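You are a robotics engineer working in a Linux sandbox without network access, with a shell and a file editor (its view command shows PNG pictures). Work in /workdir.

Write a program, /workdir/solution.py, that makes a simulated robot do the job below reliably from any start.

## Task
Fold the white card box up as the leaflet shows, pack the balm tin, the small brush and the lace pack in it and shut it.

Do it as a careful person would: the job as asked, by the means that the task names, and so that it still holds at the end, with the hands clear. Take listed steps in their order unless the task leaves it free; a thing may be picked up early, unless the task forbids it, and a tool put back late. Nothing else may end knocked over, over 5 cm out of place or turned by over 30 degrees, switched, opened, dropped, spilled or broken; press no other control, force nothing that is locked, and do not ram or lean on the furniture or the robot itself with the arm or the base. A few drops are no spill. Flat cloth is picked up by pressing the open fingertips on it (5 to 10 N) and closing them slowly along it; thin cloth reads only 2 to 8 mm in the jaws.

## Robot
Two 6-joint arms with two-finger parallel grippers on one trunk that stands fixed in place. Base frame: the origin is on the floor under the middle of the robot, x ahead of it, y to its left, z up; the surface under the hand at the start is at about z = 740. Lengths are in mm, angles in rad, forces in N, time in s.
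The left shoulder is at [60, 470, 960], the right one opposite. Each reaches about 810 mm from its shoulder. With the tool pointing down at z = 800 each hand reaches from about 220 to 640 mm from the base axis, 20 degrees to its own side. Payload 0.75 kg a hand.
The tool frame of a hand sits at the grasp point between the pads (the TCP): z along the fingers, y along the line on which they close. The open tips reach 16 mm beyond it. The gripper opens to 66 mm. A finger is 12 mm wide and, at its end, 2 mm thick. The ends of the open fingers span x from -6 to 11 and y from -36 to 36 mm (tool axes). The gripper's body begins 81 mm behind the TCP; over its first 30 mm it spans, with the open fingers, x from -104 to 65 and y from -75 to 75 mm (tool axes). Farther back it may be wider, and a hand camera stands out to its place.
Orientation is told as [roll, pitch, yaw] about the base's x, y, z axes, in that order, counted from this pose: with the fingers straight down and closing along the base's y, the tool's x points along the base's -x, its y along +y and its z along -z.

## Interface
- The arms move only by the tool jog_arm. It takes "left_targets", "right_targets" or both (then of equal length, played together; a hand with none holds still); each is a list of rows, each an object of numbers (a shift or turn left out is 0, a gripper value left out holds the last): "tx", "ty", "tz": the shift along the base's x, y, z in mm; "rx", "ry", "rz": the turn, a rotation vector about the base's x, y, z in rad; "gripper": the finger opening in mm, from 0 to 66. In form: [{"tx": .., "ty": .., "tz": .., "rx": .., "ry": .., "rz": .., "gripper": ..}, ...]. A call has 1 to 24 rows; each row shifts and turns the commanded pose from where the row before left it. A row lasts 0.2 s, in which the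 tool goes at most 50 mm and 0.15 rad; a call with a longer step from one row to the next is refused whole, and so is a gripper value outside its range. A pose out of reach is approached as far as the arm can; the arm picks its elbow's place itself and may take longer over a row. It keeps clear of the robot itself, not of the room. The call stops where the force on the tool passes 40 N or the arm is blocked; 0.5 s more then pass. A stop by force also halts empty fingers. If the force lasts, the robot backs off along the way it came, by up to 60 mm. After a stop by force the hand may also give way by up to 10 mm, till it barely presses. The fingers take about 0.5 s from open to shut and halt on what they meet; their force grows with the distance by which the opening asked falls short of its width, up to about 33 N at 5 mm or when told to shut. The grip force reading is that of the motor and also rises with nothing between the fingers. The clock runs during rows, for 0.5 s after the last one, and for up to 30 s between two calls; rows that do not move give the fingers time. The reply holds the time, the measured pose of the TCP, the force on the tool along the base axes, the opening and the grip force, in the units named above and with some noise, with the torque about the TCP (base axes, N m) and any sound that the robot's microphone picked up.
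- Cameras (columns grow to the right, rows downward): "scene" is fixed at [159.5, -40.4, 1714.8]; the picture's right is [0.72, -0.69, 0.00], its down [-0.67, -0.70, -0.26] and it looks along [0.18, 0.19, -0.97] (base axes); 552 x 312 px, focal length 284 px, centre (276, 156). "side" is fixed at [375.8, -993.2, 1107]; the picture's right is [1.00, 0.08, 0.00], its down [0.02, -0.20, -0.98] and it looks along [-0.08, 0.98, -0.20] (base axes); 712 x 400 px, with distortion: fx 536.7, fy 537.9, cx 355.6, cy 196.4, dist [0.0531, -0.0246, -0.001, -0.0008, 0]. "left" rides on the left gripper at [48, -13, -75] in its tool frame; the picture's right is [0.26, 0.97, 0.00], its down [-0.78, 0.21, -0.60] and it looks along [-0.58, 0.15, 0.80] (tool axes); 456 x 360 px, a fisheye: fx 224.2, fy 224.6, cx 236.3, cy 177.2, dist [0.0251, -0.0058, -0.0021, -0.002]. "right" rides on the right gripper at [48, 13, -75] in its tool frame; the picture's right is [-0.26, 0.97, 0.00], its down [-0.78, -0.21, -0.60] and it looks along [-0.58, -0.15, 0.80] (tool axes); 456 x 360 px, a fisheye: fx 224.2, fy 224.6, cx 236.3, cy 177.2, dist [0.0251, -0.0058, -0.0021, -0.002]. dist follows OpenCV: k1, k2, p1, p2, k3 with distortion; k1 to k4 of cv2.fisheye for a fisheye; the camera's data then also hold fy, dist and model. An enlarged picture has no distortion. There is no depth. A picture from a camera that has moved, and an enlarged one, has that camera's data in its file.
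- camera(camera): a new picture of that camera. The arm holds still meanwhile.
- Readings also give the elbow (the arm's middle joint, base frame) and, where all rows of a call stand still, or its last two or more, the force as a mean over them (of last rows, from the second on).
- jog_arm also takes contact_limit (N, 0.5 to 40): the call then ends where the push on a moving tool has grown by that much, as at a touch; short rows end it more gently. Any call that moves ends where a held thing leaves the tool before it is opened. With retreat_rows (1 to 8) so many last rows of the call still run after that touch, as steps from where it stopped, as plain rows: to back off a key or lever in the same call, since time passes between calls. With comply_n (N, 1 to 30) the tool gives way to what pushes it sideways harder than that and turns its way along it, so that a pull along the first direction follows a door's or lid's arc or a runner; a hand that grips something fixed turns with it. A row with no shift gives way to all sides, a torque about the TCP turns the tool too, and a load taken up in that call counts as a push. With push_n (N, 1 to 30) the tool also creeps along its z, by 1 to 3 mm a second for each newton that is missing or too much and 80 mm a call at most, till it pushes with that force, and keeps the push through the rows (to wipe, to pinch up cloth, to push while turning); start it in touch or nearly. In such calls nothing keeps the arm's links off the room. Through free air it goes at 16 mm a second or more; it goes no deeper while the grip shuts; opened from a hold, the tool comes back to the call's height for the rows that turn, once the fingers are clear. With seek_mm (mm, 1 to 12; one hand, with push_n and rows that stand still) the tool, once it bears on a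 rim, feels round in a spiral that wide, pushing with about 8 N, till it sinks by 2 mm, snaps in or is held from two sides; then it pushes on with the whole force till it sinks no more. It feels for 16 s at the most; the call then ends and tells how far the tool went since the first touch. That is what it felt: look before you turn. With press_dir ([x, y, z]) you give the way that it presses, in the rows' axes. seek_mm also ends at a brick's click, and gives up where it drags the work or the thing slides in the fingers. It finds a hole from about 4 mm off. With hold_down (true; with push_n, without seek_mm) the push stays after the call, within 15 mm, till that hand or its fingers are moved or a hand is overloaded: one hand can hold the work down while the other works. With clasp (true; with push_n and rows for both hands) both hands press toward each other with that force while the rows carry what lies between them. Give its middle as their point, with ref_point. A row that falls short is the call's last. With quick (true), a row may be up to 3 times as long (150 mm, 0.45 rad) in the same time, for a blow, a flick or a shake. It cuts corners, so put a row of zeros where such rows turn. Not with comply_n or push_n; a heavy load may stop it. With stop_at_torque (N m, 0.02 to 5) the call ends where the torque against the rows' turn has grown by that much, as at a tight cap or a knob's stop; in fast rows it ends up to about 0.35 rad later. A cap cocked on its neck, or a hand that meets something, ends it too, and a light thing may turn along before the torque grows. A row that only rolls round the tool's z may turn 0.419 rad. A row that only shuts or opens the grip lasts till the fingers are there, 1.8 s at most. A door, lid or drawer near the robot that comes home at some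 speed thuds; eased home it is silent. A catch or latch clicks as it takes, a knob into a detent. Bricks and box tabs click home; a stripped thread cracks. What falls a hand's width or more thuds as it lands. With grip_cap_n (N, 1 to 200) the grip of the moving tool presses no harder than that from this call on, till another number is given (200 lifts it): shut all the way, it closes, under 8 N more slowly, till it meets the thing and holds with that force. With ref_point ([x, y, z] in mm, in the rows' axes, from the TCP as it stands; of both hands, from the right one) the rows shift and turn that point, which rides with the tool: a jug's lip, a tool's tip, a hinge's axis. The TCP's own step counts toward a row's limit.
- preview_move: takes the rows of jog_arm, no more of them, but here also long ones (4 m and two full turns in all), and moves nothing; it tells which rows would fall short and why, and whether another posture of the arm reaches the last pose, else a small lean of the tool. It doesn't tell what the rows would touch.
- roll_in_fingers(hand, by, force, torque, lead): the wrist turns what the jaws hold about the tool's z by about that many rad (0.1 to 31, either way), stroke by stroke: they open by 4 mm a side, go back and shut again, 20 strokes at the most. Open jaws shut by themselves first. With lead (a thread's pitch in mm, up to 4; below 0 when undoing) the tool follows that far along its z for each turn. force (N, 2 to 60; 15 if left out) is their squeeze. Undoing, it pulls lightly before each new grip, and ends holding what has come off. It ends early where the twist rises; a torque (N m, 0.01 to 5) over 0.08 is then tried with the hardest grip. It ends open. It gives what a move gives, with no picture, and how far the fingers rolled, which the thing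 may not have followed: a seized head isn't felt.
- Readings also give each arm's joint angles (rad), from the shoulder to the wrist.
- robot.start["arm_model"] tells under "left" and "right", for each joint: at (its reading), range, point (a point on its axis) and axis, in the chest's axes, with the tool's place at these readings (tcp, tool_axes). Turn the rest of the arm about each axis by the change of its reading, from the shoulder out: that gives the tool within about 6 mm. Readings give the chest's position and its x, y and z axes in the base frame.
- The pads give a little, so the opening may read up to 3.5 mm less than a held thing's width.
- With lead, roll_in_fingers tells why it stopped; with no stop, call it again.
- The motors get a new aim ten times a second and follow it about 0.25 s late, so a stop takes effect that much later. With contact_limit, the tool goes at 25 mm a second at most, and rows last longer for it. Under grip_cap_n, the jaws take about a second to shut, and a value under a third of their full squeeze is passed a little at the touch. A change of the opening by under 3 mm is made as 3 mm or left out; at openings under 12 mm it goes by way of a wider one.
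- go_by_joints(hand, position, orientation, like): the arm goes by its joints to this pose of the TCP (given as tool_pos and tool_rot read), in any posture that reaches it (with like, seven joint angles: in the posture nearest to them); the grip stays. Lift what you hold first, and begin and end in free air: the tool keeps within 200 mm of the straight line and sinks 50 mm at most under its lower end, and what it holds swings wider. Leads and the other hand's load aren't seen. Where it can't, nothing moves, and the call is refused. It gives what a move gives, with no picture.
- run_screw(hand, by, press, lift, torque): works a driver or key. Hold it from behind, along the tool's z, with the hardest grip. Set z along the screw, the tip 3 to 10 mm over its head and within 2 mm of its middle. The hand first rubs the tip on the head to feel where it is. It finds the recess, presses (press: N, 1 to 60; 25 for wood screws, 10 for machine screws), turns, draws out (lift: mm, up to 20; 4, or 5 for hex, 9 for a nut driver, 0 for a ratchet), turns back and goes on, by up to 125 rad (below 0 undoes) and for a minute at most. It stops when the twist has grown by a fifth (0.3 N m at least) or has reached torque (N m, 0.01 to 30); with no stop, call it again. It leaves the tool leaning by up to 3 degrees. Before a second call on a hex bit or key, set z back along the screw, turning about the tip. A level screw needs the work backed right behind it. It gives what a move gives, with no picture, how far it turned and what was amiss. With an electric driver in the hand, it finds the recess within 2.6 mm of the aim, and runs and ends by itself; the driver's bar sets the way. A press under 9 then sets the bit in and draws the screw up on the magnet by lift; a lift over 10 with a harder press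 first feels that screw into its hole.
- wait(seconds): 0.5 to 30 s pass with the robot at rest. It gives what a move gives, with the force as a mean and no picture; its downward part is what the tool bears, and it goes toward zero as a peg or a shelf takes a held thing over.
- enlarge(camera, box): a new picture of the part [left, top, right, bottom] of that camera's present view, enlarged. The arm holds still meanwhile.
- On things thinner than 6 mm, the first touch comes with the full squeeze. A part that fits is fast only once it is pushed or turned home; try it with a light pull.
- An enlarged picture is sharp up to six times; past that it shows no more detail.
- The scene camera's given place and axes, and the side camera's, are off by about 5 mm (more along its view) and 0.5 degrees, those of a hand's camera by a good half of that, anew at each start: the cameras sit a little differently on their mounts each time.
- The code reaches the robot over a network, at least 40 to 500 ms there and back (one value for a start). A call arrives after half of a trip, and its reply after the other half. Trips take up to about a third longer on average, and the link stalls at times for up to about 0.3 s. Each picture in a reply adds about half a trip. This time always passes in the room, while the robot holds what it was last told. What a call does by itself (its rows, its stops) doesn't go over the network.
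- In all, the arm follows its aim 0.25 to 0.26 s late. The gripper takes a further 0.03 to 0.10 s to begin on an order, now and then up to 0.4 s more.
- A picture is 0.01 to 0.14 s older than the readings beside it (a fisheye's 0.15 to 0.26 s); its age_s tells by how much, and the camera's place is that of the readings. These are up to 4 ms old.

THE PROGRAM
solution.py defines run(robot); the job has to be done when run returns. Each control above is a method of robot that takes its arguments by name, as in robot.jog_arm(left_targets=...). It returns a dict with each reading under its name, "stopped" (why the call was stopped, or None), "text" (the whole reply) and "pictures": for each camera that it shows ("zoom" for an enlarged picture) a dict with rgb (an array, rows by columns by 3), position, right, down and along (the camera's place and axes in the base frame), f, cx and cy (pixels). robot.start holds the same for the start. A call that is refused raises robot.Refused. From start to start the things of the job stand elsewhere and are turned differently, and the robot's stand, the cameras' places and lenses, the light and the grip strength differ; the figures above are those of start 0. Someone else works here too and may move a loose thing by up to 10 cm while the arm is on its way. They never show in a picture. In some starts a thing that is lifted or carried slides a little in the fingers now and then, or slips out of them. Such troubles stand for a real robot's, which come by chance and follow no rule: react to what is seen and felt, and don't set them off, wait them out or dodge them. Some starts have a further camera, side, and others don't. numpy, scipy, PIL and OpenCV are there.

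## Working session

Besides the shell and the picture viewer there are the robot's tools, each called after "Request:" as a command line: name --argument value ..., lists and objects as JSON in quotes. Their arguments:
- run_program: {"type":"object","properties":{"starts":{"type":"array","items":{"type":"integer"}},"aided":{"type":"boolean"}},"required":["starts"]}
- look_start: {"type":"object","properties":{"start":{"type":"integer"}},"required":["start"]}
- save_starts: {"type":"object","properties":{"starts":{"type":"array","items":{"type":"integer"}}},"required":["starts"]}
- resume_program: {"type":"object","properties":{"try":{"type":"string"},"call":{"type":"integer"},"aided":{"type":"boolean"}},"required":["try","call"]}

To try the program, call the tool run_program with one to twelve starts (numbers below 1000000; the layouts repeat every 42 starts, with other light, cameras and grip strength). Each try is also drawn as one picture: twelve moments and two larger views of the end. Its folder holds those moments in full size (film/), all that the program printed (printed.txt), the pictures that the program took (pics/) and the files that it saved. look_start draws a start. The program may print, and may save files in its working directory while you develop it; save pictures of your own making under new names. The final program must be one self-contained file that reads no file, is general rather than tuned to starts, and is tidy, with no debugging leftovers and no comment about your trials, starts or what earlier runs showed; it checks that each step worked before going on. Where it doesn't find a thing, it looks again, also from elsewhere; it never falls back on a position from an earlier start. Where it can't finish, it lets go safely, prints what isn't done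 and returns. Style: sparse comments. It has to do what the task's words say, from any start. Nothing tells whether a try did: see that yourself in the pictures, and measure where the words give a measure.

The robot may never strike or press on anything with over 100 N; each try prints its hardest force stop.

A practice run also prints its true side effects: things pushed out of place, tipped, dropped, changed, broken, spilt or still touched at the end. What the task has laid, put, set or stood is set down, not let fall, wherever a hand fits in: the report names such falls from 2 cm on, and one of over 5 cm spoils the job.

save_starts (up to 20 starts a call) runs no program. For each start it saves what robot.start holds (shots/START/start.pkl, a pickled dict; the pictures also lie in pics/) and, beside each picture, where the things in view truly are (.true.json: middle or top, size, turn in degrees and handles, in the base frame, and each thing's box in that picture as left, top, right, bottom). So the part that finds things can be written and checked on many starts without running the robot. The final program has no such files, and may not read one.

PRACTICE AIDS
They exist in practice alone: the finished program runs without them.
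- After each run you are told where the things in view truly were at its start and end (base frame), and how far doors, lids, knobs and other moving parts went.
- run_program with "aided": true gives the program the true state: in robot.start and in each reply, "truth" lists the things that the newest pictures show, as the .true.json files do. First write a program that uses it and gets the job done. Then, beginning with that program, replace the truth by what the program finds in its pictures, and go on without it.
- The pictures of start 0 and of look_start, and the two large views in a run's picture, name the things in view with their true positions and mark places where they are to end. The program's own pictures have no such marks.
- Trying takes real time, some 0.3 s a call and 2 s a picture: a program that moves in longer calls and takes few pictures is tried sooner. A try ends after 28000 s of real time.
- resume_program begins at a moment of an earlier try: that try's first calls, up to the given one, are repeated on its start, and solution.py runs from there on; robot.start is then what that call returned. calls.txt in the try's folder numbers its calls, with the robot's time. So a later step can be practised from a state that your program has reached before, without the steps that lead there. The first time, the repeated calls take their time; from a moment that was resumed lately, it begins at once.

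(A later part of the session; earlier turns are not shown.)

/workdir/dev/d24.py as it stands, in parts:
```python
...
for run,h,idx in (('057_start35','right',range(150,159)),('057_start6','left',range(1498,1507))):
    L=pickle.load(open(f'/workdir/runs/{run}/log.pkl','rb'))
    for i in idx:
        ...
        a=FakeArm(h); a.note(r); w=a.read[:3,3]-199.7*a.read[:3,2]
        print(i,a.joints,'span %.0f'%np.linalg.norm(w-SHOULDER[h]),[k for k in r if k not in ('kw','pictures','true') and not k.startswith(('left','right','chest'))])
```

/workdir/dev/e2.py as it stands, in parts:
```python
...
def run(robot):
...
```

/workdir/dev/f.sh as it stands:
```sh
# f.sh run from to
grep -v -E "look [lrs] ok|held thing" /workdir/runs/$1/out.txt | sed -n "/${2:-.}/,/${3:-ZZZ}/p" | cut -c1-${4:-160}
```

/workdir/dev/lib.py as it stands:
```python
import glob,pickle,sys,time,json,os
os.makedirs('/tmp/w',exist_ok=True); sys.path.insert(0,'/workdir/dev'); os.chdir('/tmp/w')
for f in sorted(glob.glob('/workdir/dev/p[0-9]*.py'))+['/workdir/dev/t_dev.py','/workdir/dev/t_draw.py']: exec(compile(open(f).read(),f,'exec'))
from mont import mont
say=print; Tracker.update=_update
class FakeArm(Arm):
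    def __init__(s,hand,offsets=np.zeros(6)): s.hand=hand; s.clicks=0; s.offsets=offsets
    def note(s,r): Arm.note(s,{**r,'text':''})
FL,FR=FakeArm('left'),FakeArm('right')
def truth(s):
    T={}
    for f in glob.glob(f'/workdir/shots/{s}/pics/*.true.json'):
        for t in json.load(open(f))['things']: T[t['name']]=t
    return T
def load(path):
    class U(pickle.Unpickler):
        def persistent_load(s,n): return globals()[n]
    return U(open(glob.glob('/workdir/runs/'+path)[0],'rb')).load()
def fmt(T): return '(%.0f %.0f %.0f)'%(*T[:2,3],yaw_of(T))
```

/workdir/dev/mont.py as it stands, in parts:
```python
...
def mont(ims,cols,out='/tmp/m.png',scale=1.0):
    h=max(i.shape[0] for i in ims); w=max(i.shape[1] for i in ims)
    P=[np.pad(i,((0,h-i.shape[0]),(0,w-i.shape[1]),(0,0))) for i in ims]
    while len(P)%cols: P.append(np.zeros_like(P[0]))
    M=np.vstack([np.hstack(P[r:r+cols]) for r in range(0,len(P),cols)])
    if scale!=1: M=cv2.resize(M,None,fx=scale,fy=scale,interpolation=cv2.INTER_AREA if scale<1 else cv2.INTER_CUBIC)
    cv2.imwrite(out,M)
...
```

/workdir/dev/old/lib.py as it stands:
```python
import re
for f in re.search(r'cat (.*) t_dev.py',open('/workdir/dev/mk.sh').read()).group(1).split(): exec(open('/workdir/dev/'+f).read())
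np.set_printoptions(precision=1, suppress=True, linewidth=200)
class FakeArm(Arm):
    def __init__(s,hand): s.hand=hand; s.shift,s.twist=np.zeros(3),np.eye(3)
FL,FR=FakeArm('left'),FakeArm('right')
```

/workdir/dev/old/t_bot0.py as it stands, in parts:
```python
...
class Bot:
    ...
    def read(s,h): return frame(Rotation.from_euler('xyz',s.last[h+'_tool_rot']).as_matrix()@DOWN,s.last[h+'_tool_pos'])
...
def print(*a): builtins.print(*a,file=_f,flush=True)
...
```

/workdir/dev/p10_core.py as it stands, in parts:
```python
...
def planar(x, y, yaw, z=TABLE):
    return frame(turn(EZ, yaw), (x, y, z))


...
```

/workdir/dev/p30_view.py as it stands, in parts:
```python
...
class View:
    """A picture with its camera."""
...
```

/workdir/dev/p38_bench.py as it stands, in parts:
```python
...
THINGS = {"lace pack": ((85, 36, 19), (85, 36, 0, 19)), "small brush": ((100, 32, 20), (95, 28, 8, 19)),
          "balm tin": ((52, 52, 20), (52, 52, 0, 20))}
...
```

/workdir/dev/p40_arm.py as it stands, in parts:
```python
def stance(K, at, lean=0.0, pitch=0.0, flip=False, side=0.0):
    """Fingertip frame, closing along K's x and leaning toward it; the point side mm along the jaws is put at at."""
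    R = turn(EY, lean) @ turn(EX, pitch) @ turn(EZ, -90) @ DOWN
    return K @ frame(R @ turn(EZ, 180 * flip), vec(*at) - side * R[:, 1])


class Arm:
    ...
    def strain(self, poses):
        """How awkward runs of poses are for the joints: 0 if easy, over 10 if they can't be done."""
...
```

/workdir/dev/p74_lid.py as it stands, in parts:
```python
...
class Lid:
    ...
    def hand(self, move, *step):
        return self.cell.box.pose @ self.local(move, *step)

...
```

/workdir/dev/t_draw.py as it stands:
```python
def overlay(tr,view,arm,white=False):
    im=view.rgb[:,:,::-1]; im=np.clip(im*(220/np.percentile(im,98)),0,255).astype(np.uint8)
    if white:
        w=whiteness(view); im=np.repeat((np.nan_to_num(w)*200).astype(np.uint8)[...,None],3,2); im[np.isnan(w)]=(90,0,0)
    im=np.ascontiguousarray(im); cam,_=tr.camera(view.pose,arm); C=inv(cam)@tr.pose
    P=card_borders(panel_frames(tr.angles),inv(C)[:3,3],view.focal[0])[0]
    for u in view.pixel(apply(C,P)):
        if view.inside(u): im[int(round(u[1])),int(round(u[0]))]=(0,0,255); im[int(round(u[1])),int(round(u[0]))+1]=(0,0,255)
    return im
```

View /tmp/m.png

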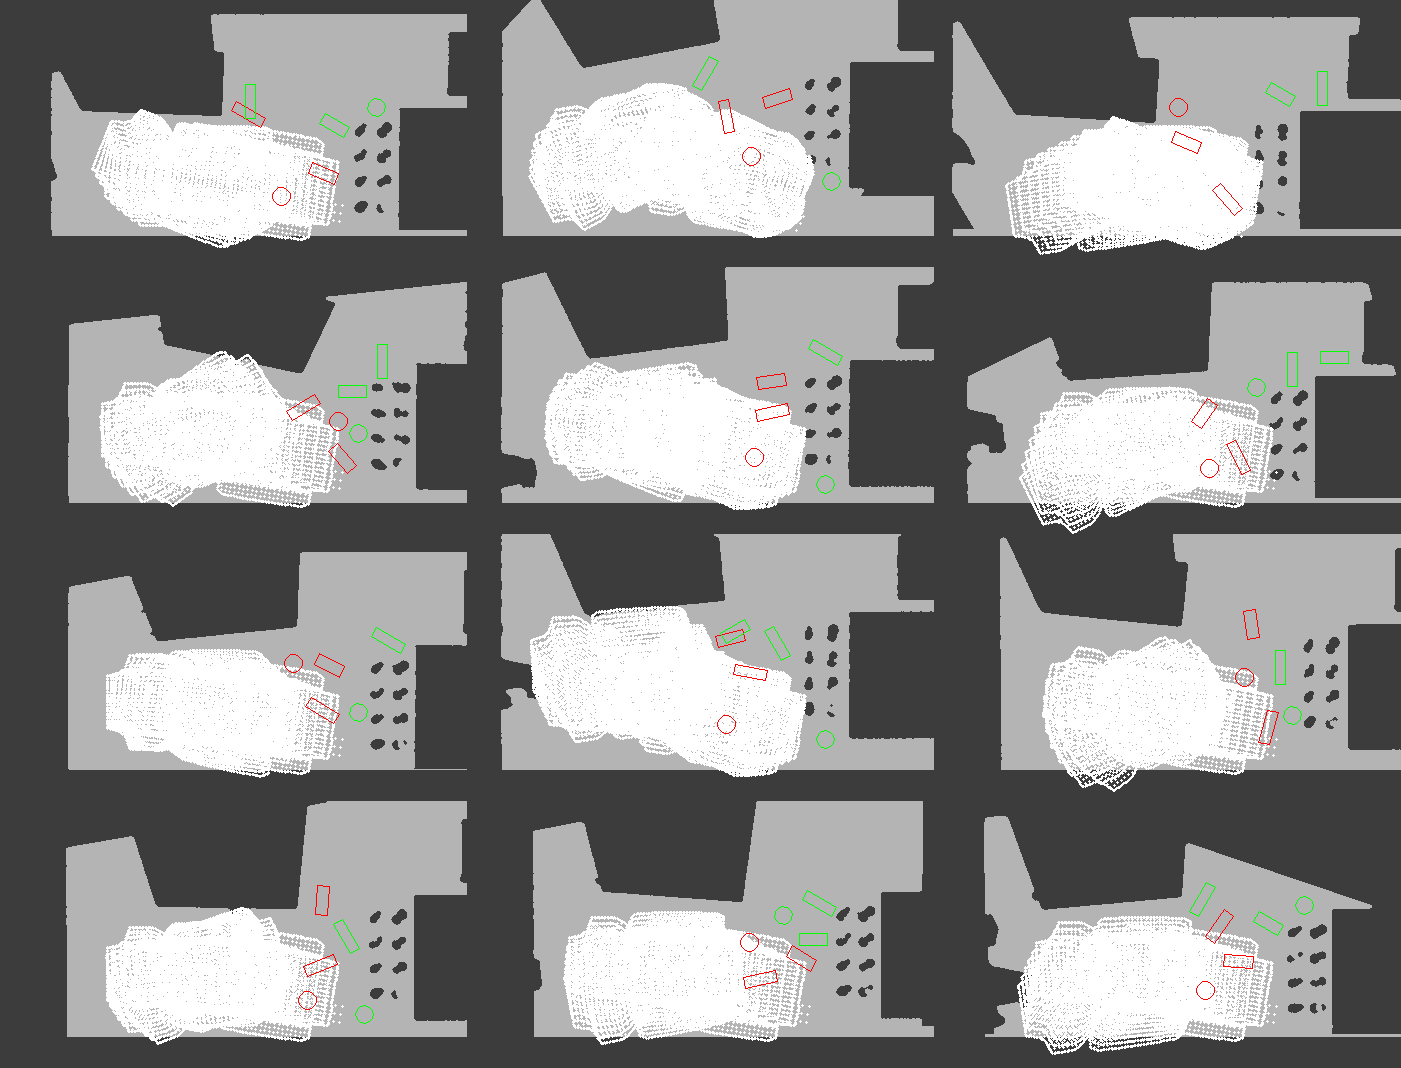

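```bash
cd /workdir/dev; cat > d26.py <<'EOF'
exec(open('lib.py').read())
for s in range(40):
    T=truth(s); out=[]
    for name in THINGS:
        if name not in T: continue
        P=planar(*T[name]['centre'][:2],T[name]['yaw']); best=[]
        for lim in (5,12,20):
            c=[(a.strain([P@stance(planar(0,0,h,0),(0,0,3),l,p)]),a.hand[0]) for a in (FL,FR) for h in (np.arange(0,360,30) if 'tin' in name else (90,270)) for l in (-lim,0,lim) for p in (-30,-15,0,15,30)]
            best.append(min(c))
        if best[0][0]>3: out.append('%s %s '%(name[:5],fmt(P))+' '.join('%.0f%s'%b for b in best))
    if out: print(s,out)
EOF
python3 d26.py; cd ..; for s in 5 20; do echo == $s; sh dev/f.sh 057_start$s | grep -v -E "MARK" | cut -c1-150 | head -90; done
```

```text
4 ['lace  (588 49 -76) 8l 5l 3l']
5 ['lace  (554 -72 98) 6r 2r 1r']
6 ['lace  (609 -91 -70) 33r 29r 9r', 'small (556 62 -171) 4l 2l 1l']
14 ['small (521 -21 144) 4l 4l 4r']
16 ['lace  (592 28 28) 33r 30l 19l']
17 ['lace  (605 41 139) 10l 11l 11l']
22 ['small (603 -136 -54) 28r 10r 3r']
26 ['small (524 29 -111) 6r 5r 2l']
30 ['lace  (599 -55 -54) 39l 32r 30r']
32 ['lace  (560 -17 -176) 9r 5r 3r']
34 ['lace  (527 34 37) 7r 7r 3l']
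35 ['small (554 97 -121) 14l 4l 1l']
39 ['small (576 -1 38) 11r 11r 11r']
== 5
#211 shift (431 252 -20) (425 255 9) 2.6
#223 look l BAD 11/147 err -4 3 29 sideL 71/55?3
#234 look l BAD 10/140 err -5 4 29
#234 look l BAD 10/156 err -5 4 29
#237 look s BAD 19/424 err -5 4 29
#254 look l BAD 24/162 err -2 21 27
sideL #122 0 14 27 35 71 56 81 #283 f1 p0.0 (385 271 -22) (433 233 -18)
#311 shift (431 237 -20) (425 240 9) 2.8
sideR #287 1 19 18 27 33 38 62 76 80 80 #511 f1 p0.0 (432 233 -18) (385 238 2)
#523 STOP 1 (left hand): the force on the tool 
wingL #514 -1 13 34 75 106/94 #596 f0 p0.0 (385 238 2) (401 235 1)
#721 STOP 1 (left hand): the force on the tool 
wingR #598 -1 9/12 32 34/31 44 69 92 #737 f1 p-0.5 (402 235 1) (367 222 13)
flap #740 -0 14 29 36 54 #814 f1 p0.0 (366 222 13) (382 164 12)
#814 shift (382 164 12) (380 165 -36) 1.9
inner #828 3/-0 13 21/18 28/25 34 39 56 #973 f0 p0.0 (380 166 -36) (404 232 -38)
#978 shift (404 232 -38) (350 30 -9) 8.2
#1010 look r BAD 50/122 err -0 10 0
#1010 ear fearR 0 est 0 true -1 12.0 0.0 inner=54 flap=55 sideR=79 wingR=91 sideL=82 fearL=-3 bearL=-3 wingL=93 | 348 18 741 -9 0
#1023 ear fearR 1 est 49 true 49 12.0 0.0 sideR=74 fearR=49 | 348 17 741 -9 0
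#1040 ear fearR 2 est 89 true 89 12.0 0.0 sideR=78 fearR=89 | 349 17 741 -9 0
#1046 look l BAD 57/167 err 8 -5 0
#1062 ear fearL 0 est -3 true -3 12.0 1.0  | 347 23 741 -9 0
#1073 ear fearL 1 est 47 true 47 12.0 1.0 fearL=47 | 348 22 741 -9 0
#1090 ear fearL 2 est 87 true 88 12.0 1.0 sideL=77 fearL=88 | 348 21 741 -9 0
#1097 look r BAD 5/189 err 8 -0 1
#1109 look l BAD 108/186 err 5 3 -1
#1109 ear bearL 0 est -4 true -3 -0.0 1.0  | 346 31 741 -8 0
#1123 ear bearL 1 est 49 true 47 -0.0 1.0 sideL=82 bearL=47 | 347 32 741 -9 0
#1138 ear bearL 2 est 88 true 87 -0.0 1.0 sideL=80 bearL=87 | 347 32 741 -9 0
#1161 ear bearR 0 est -2 true -1 -24.0 0.0  | 348 34 741 -9 0
#1173 ear bearR 1 est 51 true 51 -24.0 0.0 bearR=51 | 348 36 741 -9 0
#1190 ear bearR 2 est 87 true 89 -24.0 0.0 bearR=89 | 349 37 741 -9 0
#1200 shift (348 32 -9) (320 60 -9) 7.5
#1230 front est 2 50 sideL=82 | 317 53 741 -9 0
#1243 front est 53 6 front=43 inner=21 | 319 53 741 -8 0
#1268 squeezed [ 53.2 -69.2  14.1] w11.0 g10 Fz-3 | front=90 top=53 inner=122 sideR=88 sideL=88 fearL=90 | 319 53 742 -8 0
#1342 front est 51 109 front=52 top=35 inner=74 sideR=81 fearR=87 sideL=82 fearL=87 | 322 46 741 -9 0
#1367 squeezed [ 56.4 -65.5  23.3] w8.6 g16 Fz-1 | front=91 top=57 inner=122 sideR=88 fearR=90 sideL=88 fearL=90 | 328 51 742 -9 0
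#1440 front est 50 92 front=52 top=35 inner=74 sideR=81 fearR=87 sideL=82 fearL=87 | 328 41 741 -10 0
#1463 squeezed [ 56.5 -64.3  24.6] w9.1 g12 Fz0 | front=90 top=57 inner=121 sideR=88 fearR=90 sideL=88 fearL=90 | 334 47 742 -10 0
#1541 front est 51 111 front=52 top=37 inner=74 sideR=81 fearR=87 sideL=82 fearL=87 | 331 36 741 -12 0
#1566 squeezed [ 57.7 -64.   25.4] w8.6 g11 Fz0 | front=90 top=58 inner=120 sideR=88 fearR=90 sideL=88 fearL=90 | 339 41 742 -12 0
#1638 front est 51 111 front=52 top=37 inner=74 sideR=81 fearR=87 sideL=82 fearL=87 | 338 34 741 -13 0
#1660 squeezed [ 57.2 -66.7  21.6] w8.4 g12 Fz7 | front=90 top=59 inner=120 sideR=88 fearR=90 bearR=87 sideL=88 fearL=90 | 341 37 742 -13 0
#1709 TEXT ['heard: click, click']
#1759 lowered [ -0.6 221.2 121.4] w1.9 g31 Fz0 | top=78 inner=101 back=24 lid=16 flap=48 | 339 41 742 -14 0
#1763 curled [  0.7 225.8  73.1] w1.9 g31 Fz3 | lid=19 flap=125 | 344 45 761 -14 16
#1768 stood 24 5 62 lid=16 flap=65 | 342 37 741 -13 0
#1771 shift (346 43 -13) (320 -30 0) 19.8
#1781 small brush cost 9.2
#1824 small brush [-17.4 -17.6  11.5] 0.0
#1827 lace pack cost 11.3
#1870 lace pack [-28.   27.   10.5] 180.0
#1873 balm tin cost 1.8
#1910 balm tin [52.7 14.9 11.5] -63.0
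#1913 shift (317 -41 -1) (320 45 0) 1.9
#1916 look l BAD 108/219 err 6 5 -0 fearR 81/90?1 fearL 104/90?1
#1942 pinned [  1.5 -71.6  43.9] w16.1 g1 Fz6 | sideL=90 | 313 36 741 -1 0
#1954 unpinned [-0.1 56.  53.1] w54.7 g0 Fz0 | back=62 lid=27 | 307 -26 741 -2 0
#1961 tucked [  0.2 -48.8  84. ] w0.0 g24 Fz2 | back=60 | 307 -33 741 -3 0
#1974 left, beyond 0.39 Fz 1 back=55 | 307 -42 741 -3 0
#1988 lid seen 2 ?1.6 back=45 lid=26 | 308 -42 741 -3 0
#1988 shift (318 16 -3) (320 45 0) 1.6
#1991 look l BAD 45/151 err 7 58 -0 lid 42/26?2 flap 43/64?1 sideR 96/89?1 fearR 81/90?1 bearR 80/88?2 fearL 102/90?3
#1991 look l BAD 48/140 err 7 58 -0 lid 42/26?2 flap 43/64?1 sideR 96/89?1 fearR 81/90?1 bearR 80/88?2 fearL 102/90?3
#1997 look l BAD 46/161 err 7 57 -0 lid 42/26?1 flap 43/64?1 sideR 96/89?1 fearR 81/90?1 bearR 80/88?2 fearL 102/90?2
#1997 look l BAD 33/140 err 7 57 -0 lid 42/26?1 flap 43/64?1 sideR 96/89?1 fearR 81/90?1 bearR 80/88?2 fearL 102/90?2
#2003 look l BAD 44/157 err 7 57 -0 lid 42/26?1 flap 43/64?1 sideR 96/89?1 fearR 81/90?1 bearR 80/88?2 fearL 102/90?1
#2003 look l BAD 52/134 err 7 57 -0 lid 42/26?1 flap 43/64?1 sideR 96/89?1 fearR 81/90?1 bearR 80/88?2 fearL 102/90?1
#2009 look l BAD 47/161 err 7 57 -0 lid 42/26?0 flap 43/64?1 sideR 96/89?1 fearR 81/90?1 bearR 80/88?1 fearL 102/90?1
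#2009 look l BAD 46/138 err 7 57 -0 lid 42/26?0 flap 43/64?1 sideR 96/89?1 fearR 81/90?1 bearR 80/88?1 fearL 102/90?1
#2022 look l BAD 51/183 err 4 57 0 front 56/90?2 lid 42/25?0 flap 43/64?1 sideR 96/89?1 bearR 80/88?1 fearL 102/90?1
#2022 look l BAD 77/175 err 4 57 0 front 56/90?2 lid 42/25?0 flap 43/64?1 sideR 96/89?1 bearR 80/88?1 fearL 102/90?1
#2025 look s BAD 210/410 err 4 57 0 front 56/90?2 lid 42/25?0 flap 43/64?1 sideR 96/89?1 bearR 80/88?1 fearL 102/90?1
#2026 look s BAD 253/458 err 4 57 0 front 56/90?6 lid 42/25?6 flap 43/64?6
#2040 look l BAD 81/134 err 4 19 1 front 77/90?3 bearR 97/88?2 sideL 102/90?3 bearL 103/87?3
#2040 look l BAD 78/132 err 4 19 1 front 77/90?3 bearR 97/88?2 sideL 102/90?3 bearL 103/87?3
#2043 look s BAD 283/439 err 4 19 1 front 77/90?3 bearR 97/88?2 sideL 102/90?3 bearL 103/87?3
#2044 look s BAD 282/483 err 4 19 1
#2048 look r BAD 79/106 err 8 20 0 front 70/90?2 flap 56/64?2 bearL 102/87?5
#2048 look r BAD 83/110 err 8 20 0 front 70/90?2 flap 56/64?2 bearL 102/87?5
#2054 look r BAD 75/109 err 8 20 0 front 71/90?1 flap 56/64?1 bearL 101/87?3
#2054 look r BAD 77/111 err 8 20 0 front 71/90?1 flap 56/64?1 bearL 101/87?3
#2057 look s BAD 324/502 err 8 20 0 front 71/90?1 flap 56/64?1 bearL 101/87?3
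#2058 look s BAD 318/535 err 8 20 0 front 71/90?6
#2062 look r BAD 83/110 err 8 7 0 inner 120/101?2
#2062 look r BAD 85/123 err 8 7 0 inner 120/101?2
#2087 pinned [  2.1 -72.4  42.4] w16.3 g5 Fz10 | back=44 | 316 27 742 -1 1
#2098 unpinned [-24.2  29.6  61.8] w54.7 g0 Fz0 | back=80 lid=35 bearR=89 bearL=89 | 301 -29 741 0 0
== 20
#169 shift (342 258 26) (395 105 26) 36.9
#190 look l BAD 81/179 err 7 -6 3
#190 look l BAD 81/179 err 7 -6 3
#241 look l BAD 107/193 err 17 1 1
#241 look l BAD 106/194 err 17 1 1
#277 shift (373 109 21) (395 120 21) 16.8
#293 look l BAD 95/164 err 11 0 -1
#293 look l BAD 94/163 err 11 0 -1
#328 shift (380 110 21) (395 120 21) 14.2
#345 look l BAD 70/168 err 7 -1 -2
#345 look l BAD 70/169 err 7 -1 -2
#382 shift (391 121 22) (380 180 0) 3.2
#476 STOP 8 (left hand): the force on the tool 
sideR #196 -0 17 25 31 31 38 41 70 73 74/78 80 80 #479 f1 p0.0 (396 109 24) (341 188 -1)
#479 shift (341 188 -1) (380 195 0) 2.6
#481 look l BAD 71/132 err 7 7 1 wingR 35/0?4
#504 STOP 1 (left hand): the force on the tool 
sideL #493 1 16 30 66 78 81 #616 f1 p0.0 (381 193 0) (445 189 6)
#629 STOP 1 (left hand): the force on the tool 
#637 shift (461 195 6) (440 270 9) 2.7
#640 look l BAD 83/144 err 14 9 1
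#676 look l BAD 164/362 err 11 7 1
#676 shift (464 268 7) (440 270 9) 2.4
#680 STOP 2 (left hand): the force on the tool 
#681 STOP 1 (left hand): the force on the tool 
#687 look l BAD 56/147 err -13 10 2 sideR 90/80?2
#691 STOP 2 (left hand): the force on the tool 
#699 look l BAD 57/133 err -9 11 6 sideL 74/48?3
#699 look l BAD 50/131 err -9 11 6 sideL 74/48?3
#705 shift (456 263 3) (440 270 9) 2.4
#718 look l BAD 91/172 err 7 4 1
#718 look l BAD 101/184 err 7 4 1
#724 shift (451 264 6) (440 270 9) 2.3
#749 look l BAD 79/360 err 7 -9 1
#776 shift (462 275 5) (440 270 9) 2.4
#780 look l BAD 80/160 err 10 8 0 flap 20/0?3 wingL 49/33?3
#788 look l BAD 61/126 err 8 3 1 wingL 49/33?3
#788 look l BAD 64/160 err 8 3 1 wingL 49/33?3
#815 shift (465 276 7) (440 270 9) 2.4
#819 look l BAD 77/158 err 11 7 -0
#829 look l BAD 89/153 err 7 2 0
#829 look l BAD 89/185 err 7 2 0
#846 look l BAD 63/359 err 7 -6 1
wingL #620 -4/0 16/8 15/8 32/27 31/27 30/27 28 49/33 33 77 78 105/96 #871 f0 p0.0 (445 190 6) (451 279 9)
wingR #873 4/1 15/10 22 29 60 81 93 #1014 f1 p-0.5 (452 279 9) (417 256 20)
flap #1017 59/1 #1017 f1 p0.0 (418 256 20) (418 256 20)
inner #1020 2 11/14 21 27 37/34 39/44 56 #1178 f0 p0.0 (420 255 21) (400 301 21)
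#1183 shift (400 301 21) (350 30 -9) 8.4
#1186 look l BAD 132/281 err 2 7 -0 flap 57/1?2 sideR 67/80?3
#1200 look l BAD 13/135 err 6 2 -0 wingL 89/96?3
#1213 look r BAD 96/197 err 5 12 0
#1213 ear fearR 0 est 2 true 1 12.0 0.0 inner=57 sideR=81 wingR=93 sideL=51 fearL=-2 bearL=-2 wingL=96 | 344 22 741 -9 0
#1225 ear fearR 1 est 46 true 50 12.0 0.0 sideR=73 fearR=50 | 344 21 741 -9 0
#1242 look r BAD 92/158 err 10 7 -0 sideR 87/74?4
#1242 look r BAD 92/158 err 10 7 -0 sideR 87/74?4
#1250 ear fearR 2 est 90 true 90 12.0 0.0 fearR=90 | 344 22 742 -9 0
#1255 look l BAD 91/157 err 4 6 0
#1269 ear fearL 0 est -0 true -2 12.0 1.0  | 346 19 741 -9 0
#1282 ear fearL 1 est 55 true 55 12.0 1.0 sideL=61 fearL=55 | 347 18 741 -8 0
#1299 ear fearL 2 est 90 true 91 12.0 1.0 fearL=91 | 348 17 741 -9 0
#1306 look r BAD 17/197 err 9 -1 1
#1320 ear bearL 0 est -1 true -2 -0.0 1.0  | 347 28 741 -8 0
#1332 ear bearL 1 est 59 true 58 -0.0 1.0 bearL=58 | 347 29 742 -8 0
#1345 ear bearL 2 est 92 true 91 -0.0 1.0 bearL=91 | 347 29 741 -8 0
#1350 look r BAD 126/217 err 7 8 1
#1363 look l BAD 44/285 err -3 7 1
#1363 ear bearR 0 est 0 true -0 -12.0 1.0  | 348 30 742 -9 0
#1378 ear bearR 1 est 46 true 45 -12.0 1.0 sideR=80 bearR=45 | 348 31 742 -9 0
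#1394 ear bearR 2 est 88 true 87 -12.0 1.0 bearR=87 | 348 31 742 -9 0
#1404 shift (358 33 -9) (335 60 -9) 8.1
#1415 look l BAD 48/159 err 7 26 4 sideL 60/48?3
#1415 look l BAD 43/190 err 7 26 4 sideL 60/48?3
#1434 look l BAD 96/190 err 7 -3 -0
#1445 look r BAD 64/107 err 4 9 0
#1445 front est -1 60 sideR=82 sideL=49 | 326 55 741 -9 0
#1460 front est 39 26 front=42 inner=23 | 328 54 741 -9 0
#1479 STOP 1 (right hand): the force on the tool
#1484 STOP 2 (right hand): the force on the tool
#1487 STOP 2 (right hand): the force on the tool
#1490 STOP 2 (right hand): the force on the tool
#1492 squeezed [ 61.6 -49.2  57.6] w0.0 g26 Fz5 | front=90 top=8 inner=74 sideR=77 fearR=92 sideL=65 fearL=121 | 333 62 741 -8 0
#1499 look s BAD 84/480 err 1 -49 -5 top 38/2?4 inner 70/34?14
#1500 shift (343 110 -2) (350 75 -27) 7.6
#1512 look l BAD 12/144 err 20 -31 -24 top 37/1?4 sideL 67/51?3
#1512 look l BAD 20/124 err 20 -31 -24 top 37/1?4 sideL 67/51?3
#1515 look s BAD 32/604 err 20 -31 -24 top 37/1?4 sideL 67/51?3
#1529 look l BAD 143/292 err 5 6 -0 top 38/1?4 inner 48/34?4
#1529 look l BAD 142/290 err 5 6 -0 top 38/1?4 inner 48/34?4
#1535 look l BAD 76/247 err 6 8 -0 top 38/1?3 inner 47/34?3
#1535 look l BAD 128/271 err 6 8 -0 top 38/1?3 inner 47/34?3
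```

```bash
cd /workdir; sh dev/f.sh 056_start20 | grep -v -E "MARK|ear [fb]ear" | cut -c1-150 | head -24; echo; grep -v "held thing" runs/057_start20/out.txt | head -24 | cut -c1-150;  for s in 2 11; do echo == $s; sh dev/f.sh 057_start$s | grep -v -E "MARK|ear [fb]ear" | cut -c1-150 | head -60; done
```

```text
#172 shift (342 256 26) (395 120 26) 36.5
#190 look l BAD 90/175 err 8 -5 2 sideL -8/0?1
#190 look l BAD 90/175 err 8 -5 2 sideL -8/0?1
#219 shift (384 125 23) (395 120 23) 23.0
#238 look l BAD 4/198 err 11 -9 0 sideR 10/0?2 sideL 17/0?3
#320 shift (382 112 20) (395 120 20) 11.8
#338 look l BAD 82/167 err 5 -2 -2
#338 look l BAD 81/169 err 5 -2 -2
#434 shift (384 114 19) (380 180 0) 3.2
#450 look l BAD 17/191 err 9 -3 0 wingR 38/0?4 sideL 12/0?3
#504 STOP 5 (left hand): the force on the tool 
sideR #196 -0 -1 9/0 2 17 27/24 21/24 32 38 71 70 76 77 81 82 #558 f1 p0.0 (395 125 25) (346 184 -2)
#558 shift (346 184 -2) (380 195 0) 2.6
#560 look l BAD 79/133 err 8 4 1
#703 shift (448 184 4) (425 240 9) 2.7
sideL #571 1 8 21 31 67 77 79 80 #721 f1 p0.0 (380 199 0) (424 243 9)
#761 look l BAD 62/344 err 10 6 1
wingL #725 0 19/13 35/32 73 92 #810 f0 p0.0 (424 246 9) (455 239 6)
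#810 shift (455 239 6) (440 255 9) 3.0
#823 look l BAD 82/342 err 9 -11 1 sideR 89/79?2
wingR #823 -11/1 15/18 20 33/39 72 91 #940 f1 p-0.5 (440 257 10) (418 247 16)
#957 look l BAD 83/165 err 2 1 1 flap 21/10?4 wingR 83/91?2
#982 look l BAD 25/141 err 3 5 0 flap 41/24?5 wingR 81/91?3
#1005 look l BAD 41/153 err 3 8 1 flap 50/30?4

MARK cal 38
MARK room 169
#169 shift (342 258 26) (395 105 26) 36.9
#190 look l BAD 81/179 err 7 -6 3
#190 look l BAD 81/179 err 7 -6 3
#241 look l BAD 107/193 err 17 1 1
#241 look l BAD 106/194 err 17 1 1
#277 shift (373 109 21) (395 120 21) 16.8
#293 look l BAD 95/164 err 11 0 -1
#293 look l BAD 94/163 err 11 0 -1
#328 look l ok 124/194 err 8 -1 0 sideL 9/0?2
#328 shift (380 110 21) (395 120 21) 14.2
#345 look l BAD 70/168 err 7 -1 -2
#345 look l BAD 70/169 err 7 -1 -2
#382 shift (391 121 22) (380 180 0) 3.2
#397 look l ok 176/202 err 8 2 0 wingR 38/0?6
#424 look l ok 157/187 err 5 3 1 wingR 38/0?5
#453 look l ok 190/195 err 9 7 1 wingR 36/0?4
#476 STOP 8 (left hand): the force on the tool 
#479 look l ok 180/196 err 7 7 1 wingR 35/0?4
sideR #196 -0 17 25 31 31 38 41 70 73 74/78 80 80 #479 f1 p0.0 (396 109 24) (341 188 -1)
MARK sideR 479
#479 shift (341 188 -1) (380 195 0) 2.6
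#481 look l BAD 71/132 err 7 7 1 wingR 35/0?4
== 2
#122 shift (347 143 -12) (380 240 -12) 4.4
#234 shift (348 269 -24) (395 300 -24) 4.0
#340 STOP 1 (left hand): the force on the tool 
#368 STOP 1 (left hand): the force on the tool 
sideR #141 0 17 28 37 39 40 61 76 79 79 79 #380 f1 p-0.5 (381 244 -13) (361 319 -26)
#380 shift (361 319 -26) (380 285 -18) 2.8
#512 STOP 4 (left hand): the force on the tool 
sideL #394 0 12 24 35 66 81 82 #515 f1 p0.0 (380 284 -18) (429 264 -17)
#515 shift (429 264 -17) (440 255 0) 2.2
wingL #530 -0 22 42/39 85 95 #609 f0 p0.0 (441 257 0) (478 254 -0)
#609 shift (478 254 -0) (455 255 0) 3.0
wingR #622 -0 18 31 38 61 80 94 #774 f1 p-0.5 (456 259 0) (423 243 10)
flap #777 -0 11 24 34 59 #858 f1 p0.0 (422 243 10) (433 204 9)
#858 shift (433 204 9) (425 210 -9) 2.0
inner #874 0 13 23 33/27 36/32 41 59 #1038 f0 p0.0 (424 206 -9) (434 247 -9)
#1043 shift (434 247 -9) (350 30 -9) 7.5
#1151 look r BAD 0/193 err 3 -9 0
#1215 look l BAD 84/152 err -3 -4 0
#1266 front est -0 59  | 352 34 741 -8 0
#1278 front est 35 40 front=43 inner=23 | 354 32 741 -8 0
#1306 squeezed [ 56.9 -65.9  24.5] w14.0 g11 Fz12 | front=90 top=43 inner=123 sideR=87 sideL=87 fearL=90 | 356 32 741 -8 0
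#1332 TEXT ['heard: click, click']
#1373 look l BAD 55/138 err -6 -6 0 top 79/88?1 inner 100/92?2
#1389 lowered [ -0.2 224.8 119.3] w1.8 g29 Fz-1 | top=87 inner=92 back=34 flap=53 sideR=89 sideL=89 | 355 48 741 -9 0
#1393 curled [  0.4 226.7  73.9] w1.8 g29 Fz3 | back=27 flap=129 | 355 47 749 -10 6
#1398 stood 25 3 65 flap=67 | 354 42 741 -10 0
#1401 small brush cost 5.9
#1444 small brush [-20.2 -23.9  11.5] 2.0
#1447 lace pack cost 4.2
#1465 LOST lace pack
#1470 lace pack [ 180.3 -164.2    7.5] -105.0
#1473 lace pack cost 4.4
#1512 lace pack [-28.5  23.4  10.5] 182.0
#1515 balm tin cost 5.4
#1556 balm tin [50.5 13.  11.5] 150.0
#1581 pinned [ -0.4 -71.2  42.6] w16.8 g3 Fz9 |  | 355 44 741 -10 0
#1593 unpinned [-3.2 52.3 54.7] w55.2 g1 Fz4 | back=89 lid=49 bearL=90 | 351 27 741 -9 0
#1603 tucked [ -0.4 -49.2  84. ] w0.0 g22 Fz0 | back=90 lid=38 flap=78 | 356 21 741 -9 0
#1614 STOP 1 (left hand): the force on the tool 
#1617 left, beyond 0.94 Fz 6 lid=50 flap=62 bearR=90 | 358 16 741 -9 0
#1625 tucked [ -0.3 -49.3  84.4] w0.0 g23 Fz3 | back=64 lid=30 bearR=89 bearL=88 | 350 -20 741 -6 0
#1637 left, beyond 0.26 Fz 3 back=59 | 350 -32 741 -6 0
#1651 look s BAD 122/267 err -7 74 -4 top 79/87?1 inner 100/92?2 back 88/49?1 lid 92/27?3 flap 87/62?2
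#1651 lid seen -3 ?6.0 back=49 lid=27 | 350 -33 741 -6 0
#1678 pinned [  0.9 -73.3  52.6] w12.7 g0 Fz17 |  | 352 -31 741 -6 0
#1690 unpinned [ 0.  52.4 59.3] w55.0 g0 Fz0 | back=60 lid=30 | 340 -77 741 -6 0
#1697 tucked [ -0.1 -50.5  84.3] w0.0 g23 Fz3 |  | 340 -78 741 -7 0
#1709 left, beyond 0.35 Fz 3 back=57 | 340 -86 741 -6 0
#1723 look s BAD 280/485 err 2 76 -1 front 62/89?5 top 79/87?1 inner 100/92?1 fearR 81/90?1 bearL 112/88?4
#1723 look s BAD 110/344 err 2 76 -1 front 62/89?5 top 79/87?1 inner 100/92?1 back 88/49?1 lid 92/27?3 flap 87/62?2 fearR 81/90?1 bearL 112/88?4
#1723 lid seen -5 ?5.9 back=49 lid=27 | 340 -86 741 -6 0
#1750 pinned [  0.9 -73.2  52.9] w12.9 g0 Fz17 |  | 341 -85 741 -6 0
#1762 unpinned [ 0.1 54.1 59.3] w55.2 g0 Fz3 | back=64 lid=31 | 333 -123 741 -7 0
#1769 tucked [  0.2 -49.6  83.5] w0.0 g22 Fz1 |  | 334 -127 741 -7 0
#1782 left, beyond 0.39 Fz 2 back=58 | 332 -139 741 -6 0
#1796 look s BAD 223/477 err 0 76 -1 front 62/89?2 top 79/87?1 inner 100/92?1 fearR 81/90?1 bearR 67/89?5 bearL 112/88?2
#1796 look s BAD 156/348 err 0 76 -1 front 62/89?2 top 79/87?1 inner 100/92?1 back 88/49?1 lid 92/27?3 flap 87/62?2 fearR 81/90?1 bearR 67/89?5 bearL 
#1796 lid seen -2 ?2.2 back=49 lid=27 | 332 -140 741 -6 0
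#1796 shift (333 -118 -6) (335 -60 0) 1.8
#1831 pinned [  1.7 -73.7  53.6] w12.4 g0 Fz16 |  | 337 -80 742 0 0
== 11
#149 STOP 2 (left hand): the force on the tool 
#181 shift (410 187 23) (410 315 23) 18.1
#233 shift (419 316 22) (380 315 -27) 3.1
#245 look l BAD 2/148 err -19 2 -45 sideL 66/53?3
#245 look l BAD 13/143 err -19 2 -45 sideL 66/53?3
#248 look s BAD 16/416 err -19 2 -45 sideL 66/53?3
#249 look s BAD 43/418 err -19 2 -45
#266 look l BAD 11/146 err -15 -19 -42 sideL 68/54?2
#266 look l BAD 14/144 err -15 -19 -42 sideL 68/54?2
#269 look s BAD 13/418 err -15 -19 -42 sideL 68/54?2
#270 look s BAD 52/419 err -15 -19 -42
#287 look l BAD 13/150 err -15 -18 -42 sideL 72/54?2
#287 look l BAD 17/142 err -15 -18 -42 sideL 72/54?2
#290 look s BAD 10/419 err -15 -18 -42 sideL 72/54?2
#291 look s BAD 49/419 err -15 -18 -42 sideL 72/54?6
#295 shift (388 335 15) (395 255 15) 4.7
#299 look l BAD 59/170 err -1 -1 -0
#310 look l BAD 89/180 err -5 4 1 sideL 73/54?2
#310 look l BAD 89/180 err -5 4 1 sideL 73/54?2
#339 shift (414 248 15) (380 195 0) 2.9
#353 look l BAD 63/106 err -10 -7 -0 sideL 71/56?3
#356 look l BAD 2/164 err 0 -9 -0 sideR 9/0?2
#411 STOP 2 (left hand): the force on the tool 
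#421 look l BAD 122/255 err -37 3 -3
#423 look l BAD 51/247 err -3 -1 -0
sideL #116 -0 16 21 29 25/28 69 53 54 75 57 79 81 #423 f1 p0.0 (392 176 20) (443 187 4)
#423 shift (443 187 4) (380 195 0) 3.1
#427 look l BAD 81/159 err 8 4 1
#455 STOP 1 (left hand): the force on the tool 
#643 STOP 7 (left hand): the force on the tool 
#671 STOP 8 (left hand): the force on the tool 
#696 STOP 7 (left hand): the force on the tool 
sideR #439 1 5 22/20 30 34 37 63 74 79 78 80 #699 f1 p0.0 (378 199 1) (309 213 -5)
#699 shift (309 213 -5) (350 195 -18) 2.6
#701 look l BAD 56/103 err -6 3 0
#726 look l BAD 94/317 err -1 4 -0
wingL #712 -2 16/13 31 78 95 #792 f0 p0.0 (349 195 -17) (383 194 -19)
#792 shift (383 194 -19) (380 195 0) 2.9
#845 look l BAD 88/179 err -6 4 1
wingR #805 -10/1 12/18 26 39 68/65 93 #917 f1 p-0.5 (379 190 0) (356 182 9)
#920 look l BAD 132/225 err -4 4 1
#934 look l BAD 89/154 err -9 -2 -0
flap #920 1 17 28 58 #978 f1 p0.0 (356 177 9) (366 147 9)
#978 shift (366 147 9) (365 150 -27) 1.9
#1078 STOP 2 (left hand): the force on the tool 
inner #991 -18/-0 6/15 14/24 22/29 42/35 56/52 #1108 f0 p0.0 (361 144 -28) (372 167 -28)
#1113 shift (372 167 -28) (350 30 -9) 7.0
#1124 look l BAD 50/95 err -1 -1 0
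#1129 look l BAD 65/165 err 2 -13 0
#1178 look l BAD 80/150 err -0 -5 0 inner 38/52?4
#1196 look r BAD 176/298 err -4 5 -1 inner 38/52?4
#1262 look l BAD 51/104 err -5 -2 0 flap 43/59?5 sideL 84/75?2 bearL -13/-4?2
#1295 look r BAD 4/183 err -1 15 1 flap 43/59?5
#1295 look r BAD 117/202 err -1 15 1 flap 43/59?5
#1301 look r BAD 104/189 err -2 7 1
#1301 look r BAD 105/178 err -2 7 1
#1307 look r BAD 95/189 err -2 5 1
#1307 look r BAD 92/188 err -2 5 1
#1377 look l BAD 127/217 err -3 5 0
#1392 look r BAD 88/147 err -4 7 0
```

```bash
cd /workdir; for s in 3 7 4 10 13 14; do echo == $s; sh dev/f.sh 057_start$s "MARK packed" | grep -v -E "MARK|END" | cut -c1-130 | head -14; done; cd dev; cat > d27.py <<'EOF'
exec(open('lib.py').read())
# crop zooms: run idx ...
ims=[]
for a in sys.argv[1:]:
    run,*idx=a.split(':'); L=pickle.load(open(f'/workdir/runs/{run}/log.pkl','rb'))
    for i in idx:
        v=View(list(L[int(i)][1]['pictures'].values())[0]); im=np.ascontiguousarray(np.clip(v.rgb[:,:,::-1]*(230/np.percentile(v.rgb,98)),0,255).astype(np.uint8))
        im=cv2.resize(im,(456,int(456*im.shape[0]/im.shape[1])),interpolation=cv2.INTER_AREA); cv2.putText(im,run[9:]+'#'+i,(3,22),0,0.7,(0,255,255),2); ims.append(im)
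mont(ims,3,scale=1)
EOF
python3 d27.py 057_start5:1942:1954 057_start2:1581:1593:1603:1678
```

```text
== 3
#1607 pinned [  1.4 -73.9  41.7] w16.1 g5 Fz15 | sideR=90 | 305 32 741 0 0
#1619 unpinned [-2.6 54.  54.7] w55.3 g1 Fz4 | back=90 lid=53 | 302 22 741 -1 0
#1621 SPOILT lid=73 | 302 22 741 -1 0
#1623 SPOILT  | 302 22 741 -1 0
#1630 look s BAD 99/278 err -2 24 0 back 88/56?1 lid 92/43?3 flap 87/66?2
#1630 lid seen 0 ?2.2 back=56 lid=43 | 304 6 741 0 0
#1630 shift (303 7 -0) (335 30 0) 1.7
#1663 pinned [  1.5 -71.   41.8] w16.0 g4 Fz8 | back=49 lid=40 sideR=89 | 337 33 741 -1 0
#1674 unpinned [ 0.3 52.5 59.7] w54.5 g0 Fz-1 | back=66 lid=50 | 330 -7 741 -1 0
#1680 tucked [ -0.1 -49.3  85.1] w0.0 g21 Fz4 | lid=52 | 330 -7 741 -1 0
#1692 left, beyond 0.58 Fz 18 back=78 lid=58 flap=51 bearR=92 | 330 -8 741 -1 0
#1698 tucked [ -0.2 -49.3  84.7] w0.0 g22 Fz2 | back=67 lid=45 bearR=89 | 329 -12 741 0 0
#1711 left, beyond 0.13 Fz 2 back=64 | 330 -25 741 0 0
#1725 look s BAD 233/523 err 5 66 -0 front 82/90?1 bearR 99/89?2
== 7
#1582 pinned [  1.4 -72.5  43.5] w16.8 g5 Fz10 |  | 358 30 742 -11 0
#1595 unpinned [-3.6 51.4 55.5] w54.9 g0 Fz4 | back=90 lid=54 bearL=90 | 353 25 741 -11 0
#1603 tucked [  0.8 -49.7  83.6] w0.0 g23 Fz2 | back=87 lid=64 flap=112 | 354 25 741 -11 0
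#1616 left, beyond 0.00 Fz 4 lid=82 flap=93 | 354 25 741 -11 0
#1633 lid seen 90 ?1.0 lid=93 flap=86 sideR=90 sideL=90 | 354 24 741 -12 0
== 4
#1745 pinned [ -0.  -74.2  43.2] w16.3 g4 Fz15 |  | 349 31 741 -28 0
#1757 unpinned [-0.5 55.1 55.3] w54.9 g1 Fz5 | back=90 lid=58 bearL=90 | 349 31 741 -28 0
#1763 tucked [ -0.9 -49.7  83.9] w0.0 g19 Fz4 | lid=63 flap=110 | 349 30 741 -28 0
#1777 left, beyond 0.65 Fz -1 back=86 lid=83 flap=92 | 343 23 741 -28 0
#1787 tucked [ -0.4 -49.5  83.5] w0.0 g20 Fz2 |  | 342 18 741 -29 0
#1801 left, beyond 0.65 Fz -3 lid=93 flap=87 | 342 18 741 -29 0
#1811 lid seen 90 ?0.6  | 342 18 741 -29 0
== 10
#1571 pinned [ -0.3 -72.3  44.8] w16.3 g6 Fz16 | bearR=86 | 330 -56 741 -27 0
#1584 unpinned [ 0.3 56.3 55.7] w55.1 g1 Fz5 | back=90 lid=56 bearR=90 | 330 -56 741 -26 0
#1590 tucked [  1.4 -50.2  83.8] w0.0 g26 Fz4 | lid=63 flap=115 | 329 -56 741 -26 0
#1601 left, beyond 0.00 Fz 5 lid=80 flap=97 | 330 -57 741 -26 0
#1618 lid seen 92 ?0.7 lid=92 flap=88 | 328 -60 741 -26 0
== 13
#1535 pinned [  0.5 -72.7  44.5] w15.8 g4 Fz18 | lid=7 bearR=80 | 297 -55 741 0 0
#1548 unpinned [-0.2 55.5 55.1] w54.9 g0 Fz5 | back=90 lid=55 bearR=90 bearL=90 | 297 -55 741 0 0
#1554 tucked [  0.3 -50.3  84.1] w0.0 g26 Fz2 | lid=61 flap=112 | 296 -55 741 0 0
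#1567 left, beyond 0.00 Fz 5 back=87 lid=83 flap=92 | 298 -55 741 0 0
#1584 lid seen 90 ?0.9 lid=93 flap=86 sideR=89 sideL=89 | 297 -55 741 0 0
== 14
#1926 pinned [  0.9 -71.7  40.4] w16.6 g7 Fz14 | bearR=86 | 302 -18 742 1 0
#1939 unpinned [-10.7  49.7  54.6] w55.0 g0 Fz0 | back=65 lid=28 bearR=90 | 295 -78 741 4 0
#1946 tucked [  0.4 -50.   84.3] w0.0 g18 Fz3 | back=61 | 297 -81 741 3 0
#1957 left, beyond 0.45 Fz 1 back=58 | 297 -89 741 3 0
#1971 look s BAD 83/347 err 8 75 -3 inner 116/101?1 fearR 80/90?1 fearL 79/90?1
#1971 lid seen -17 ?3.8 back=47 lid=24 | 297 -89 741 3 0
#1971 shift (301 -87 2) (305 0 0) 1.9
#2007 pinned [  1.3 -73.2  43. ] w17.3 g6 Fz16 |  | 305 -2 741 1 0
#2020 unpinned [ 0.7 55.8 55.9] w55.2 g0 Fz3 | back=90 lid=54 bearL=90 | 304 -3 741 1 0
#2026 tucked [  0.8 -49.8  83.9] w0.0 g18 Fz1 | lid=60 flap=113 | 304 -3 741 1 0
#2039 left, beyond 0.00 Fz 2 back=87 lid=89 flap=90 | 303 -2 741 1 0
#2056 lid seen 89 ?0.9 lid=92 flap=87 | 302 -4 741 1 0
```

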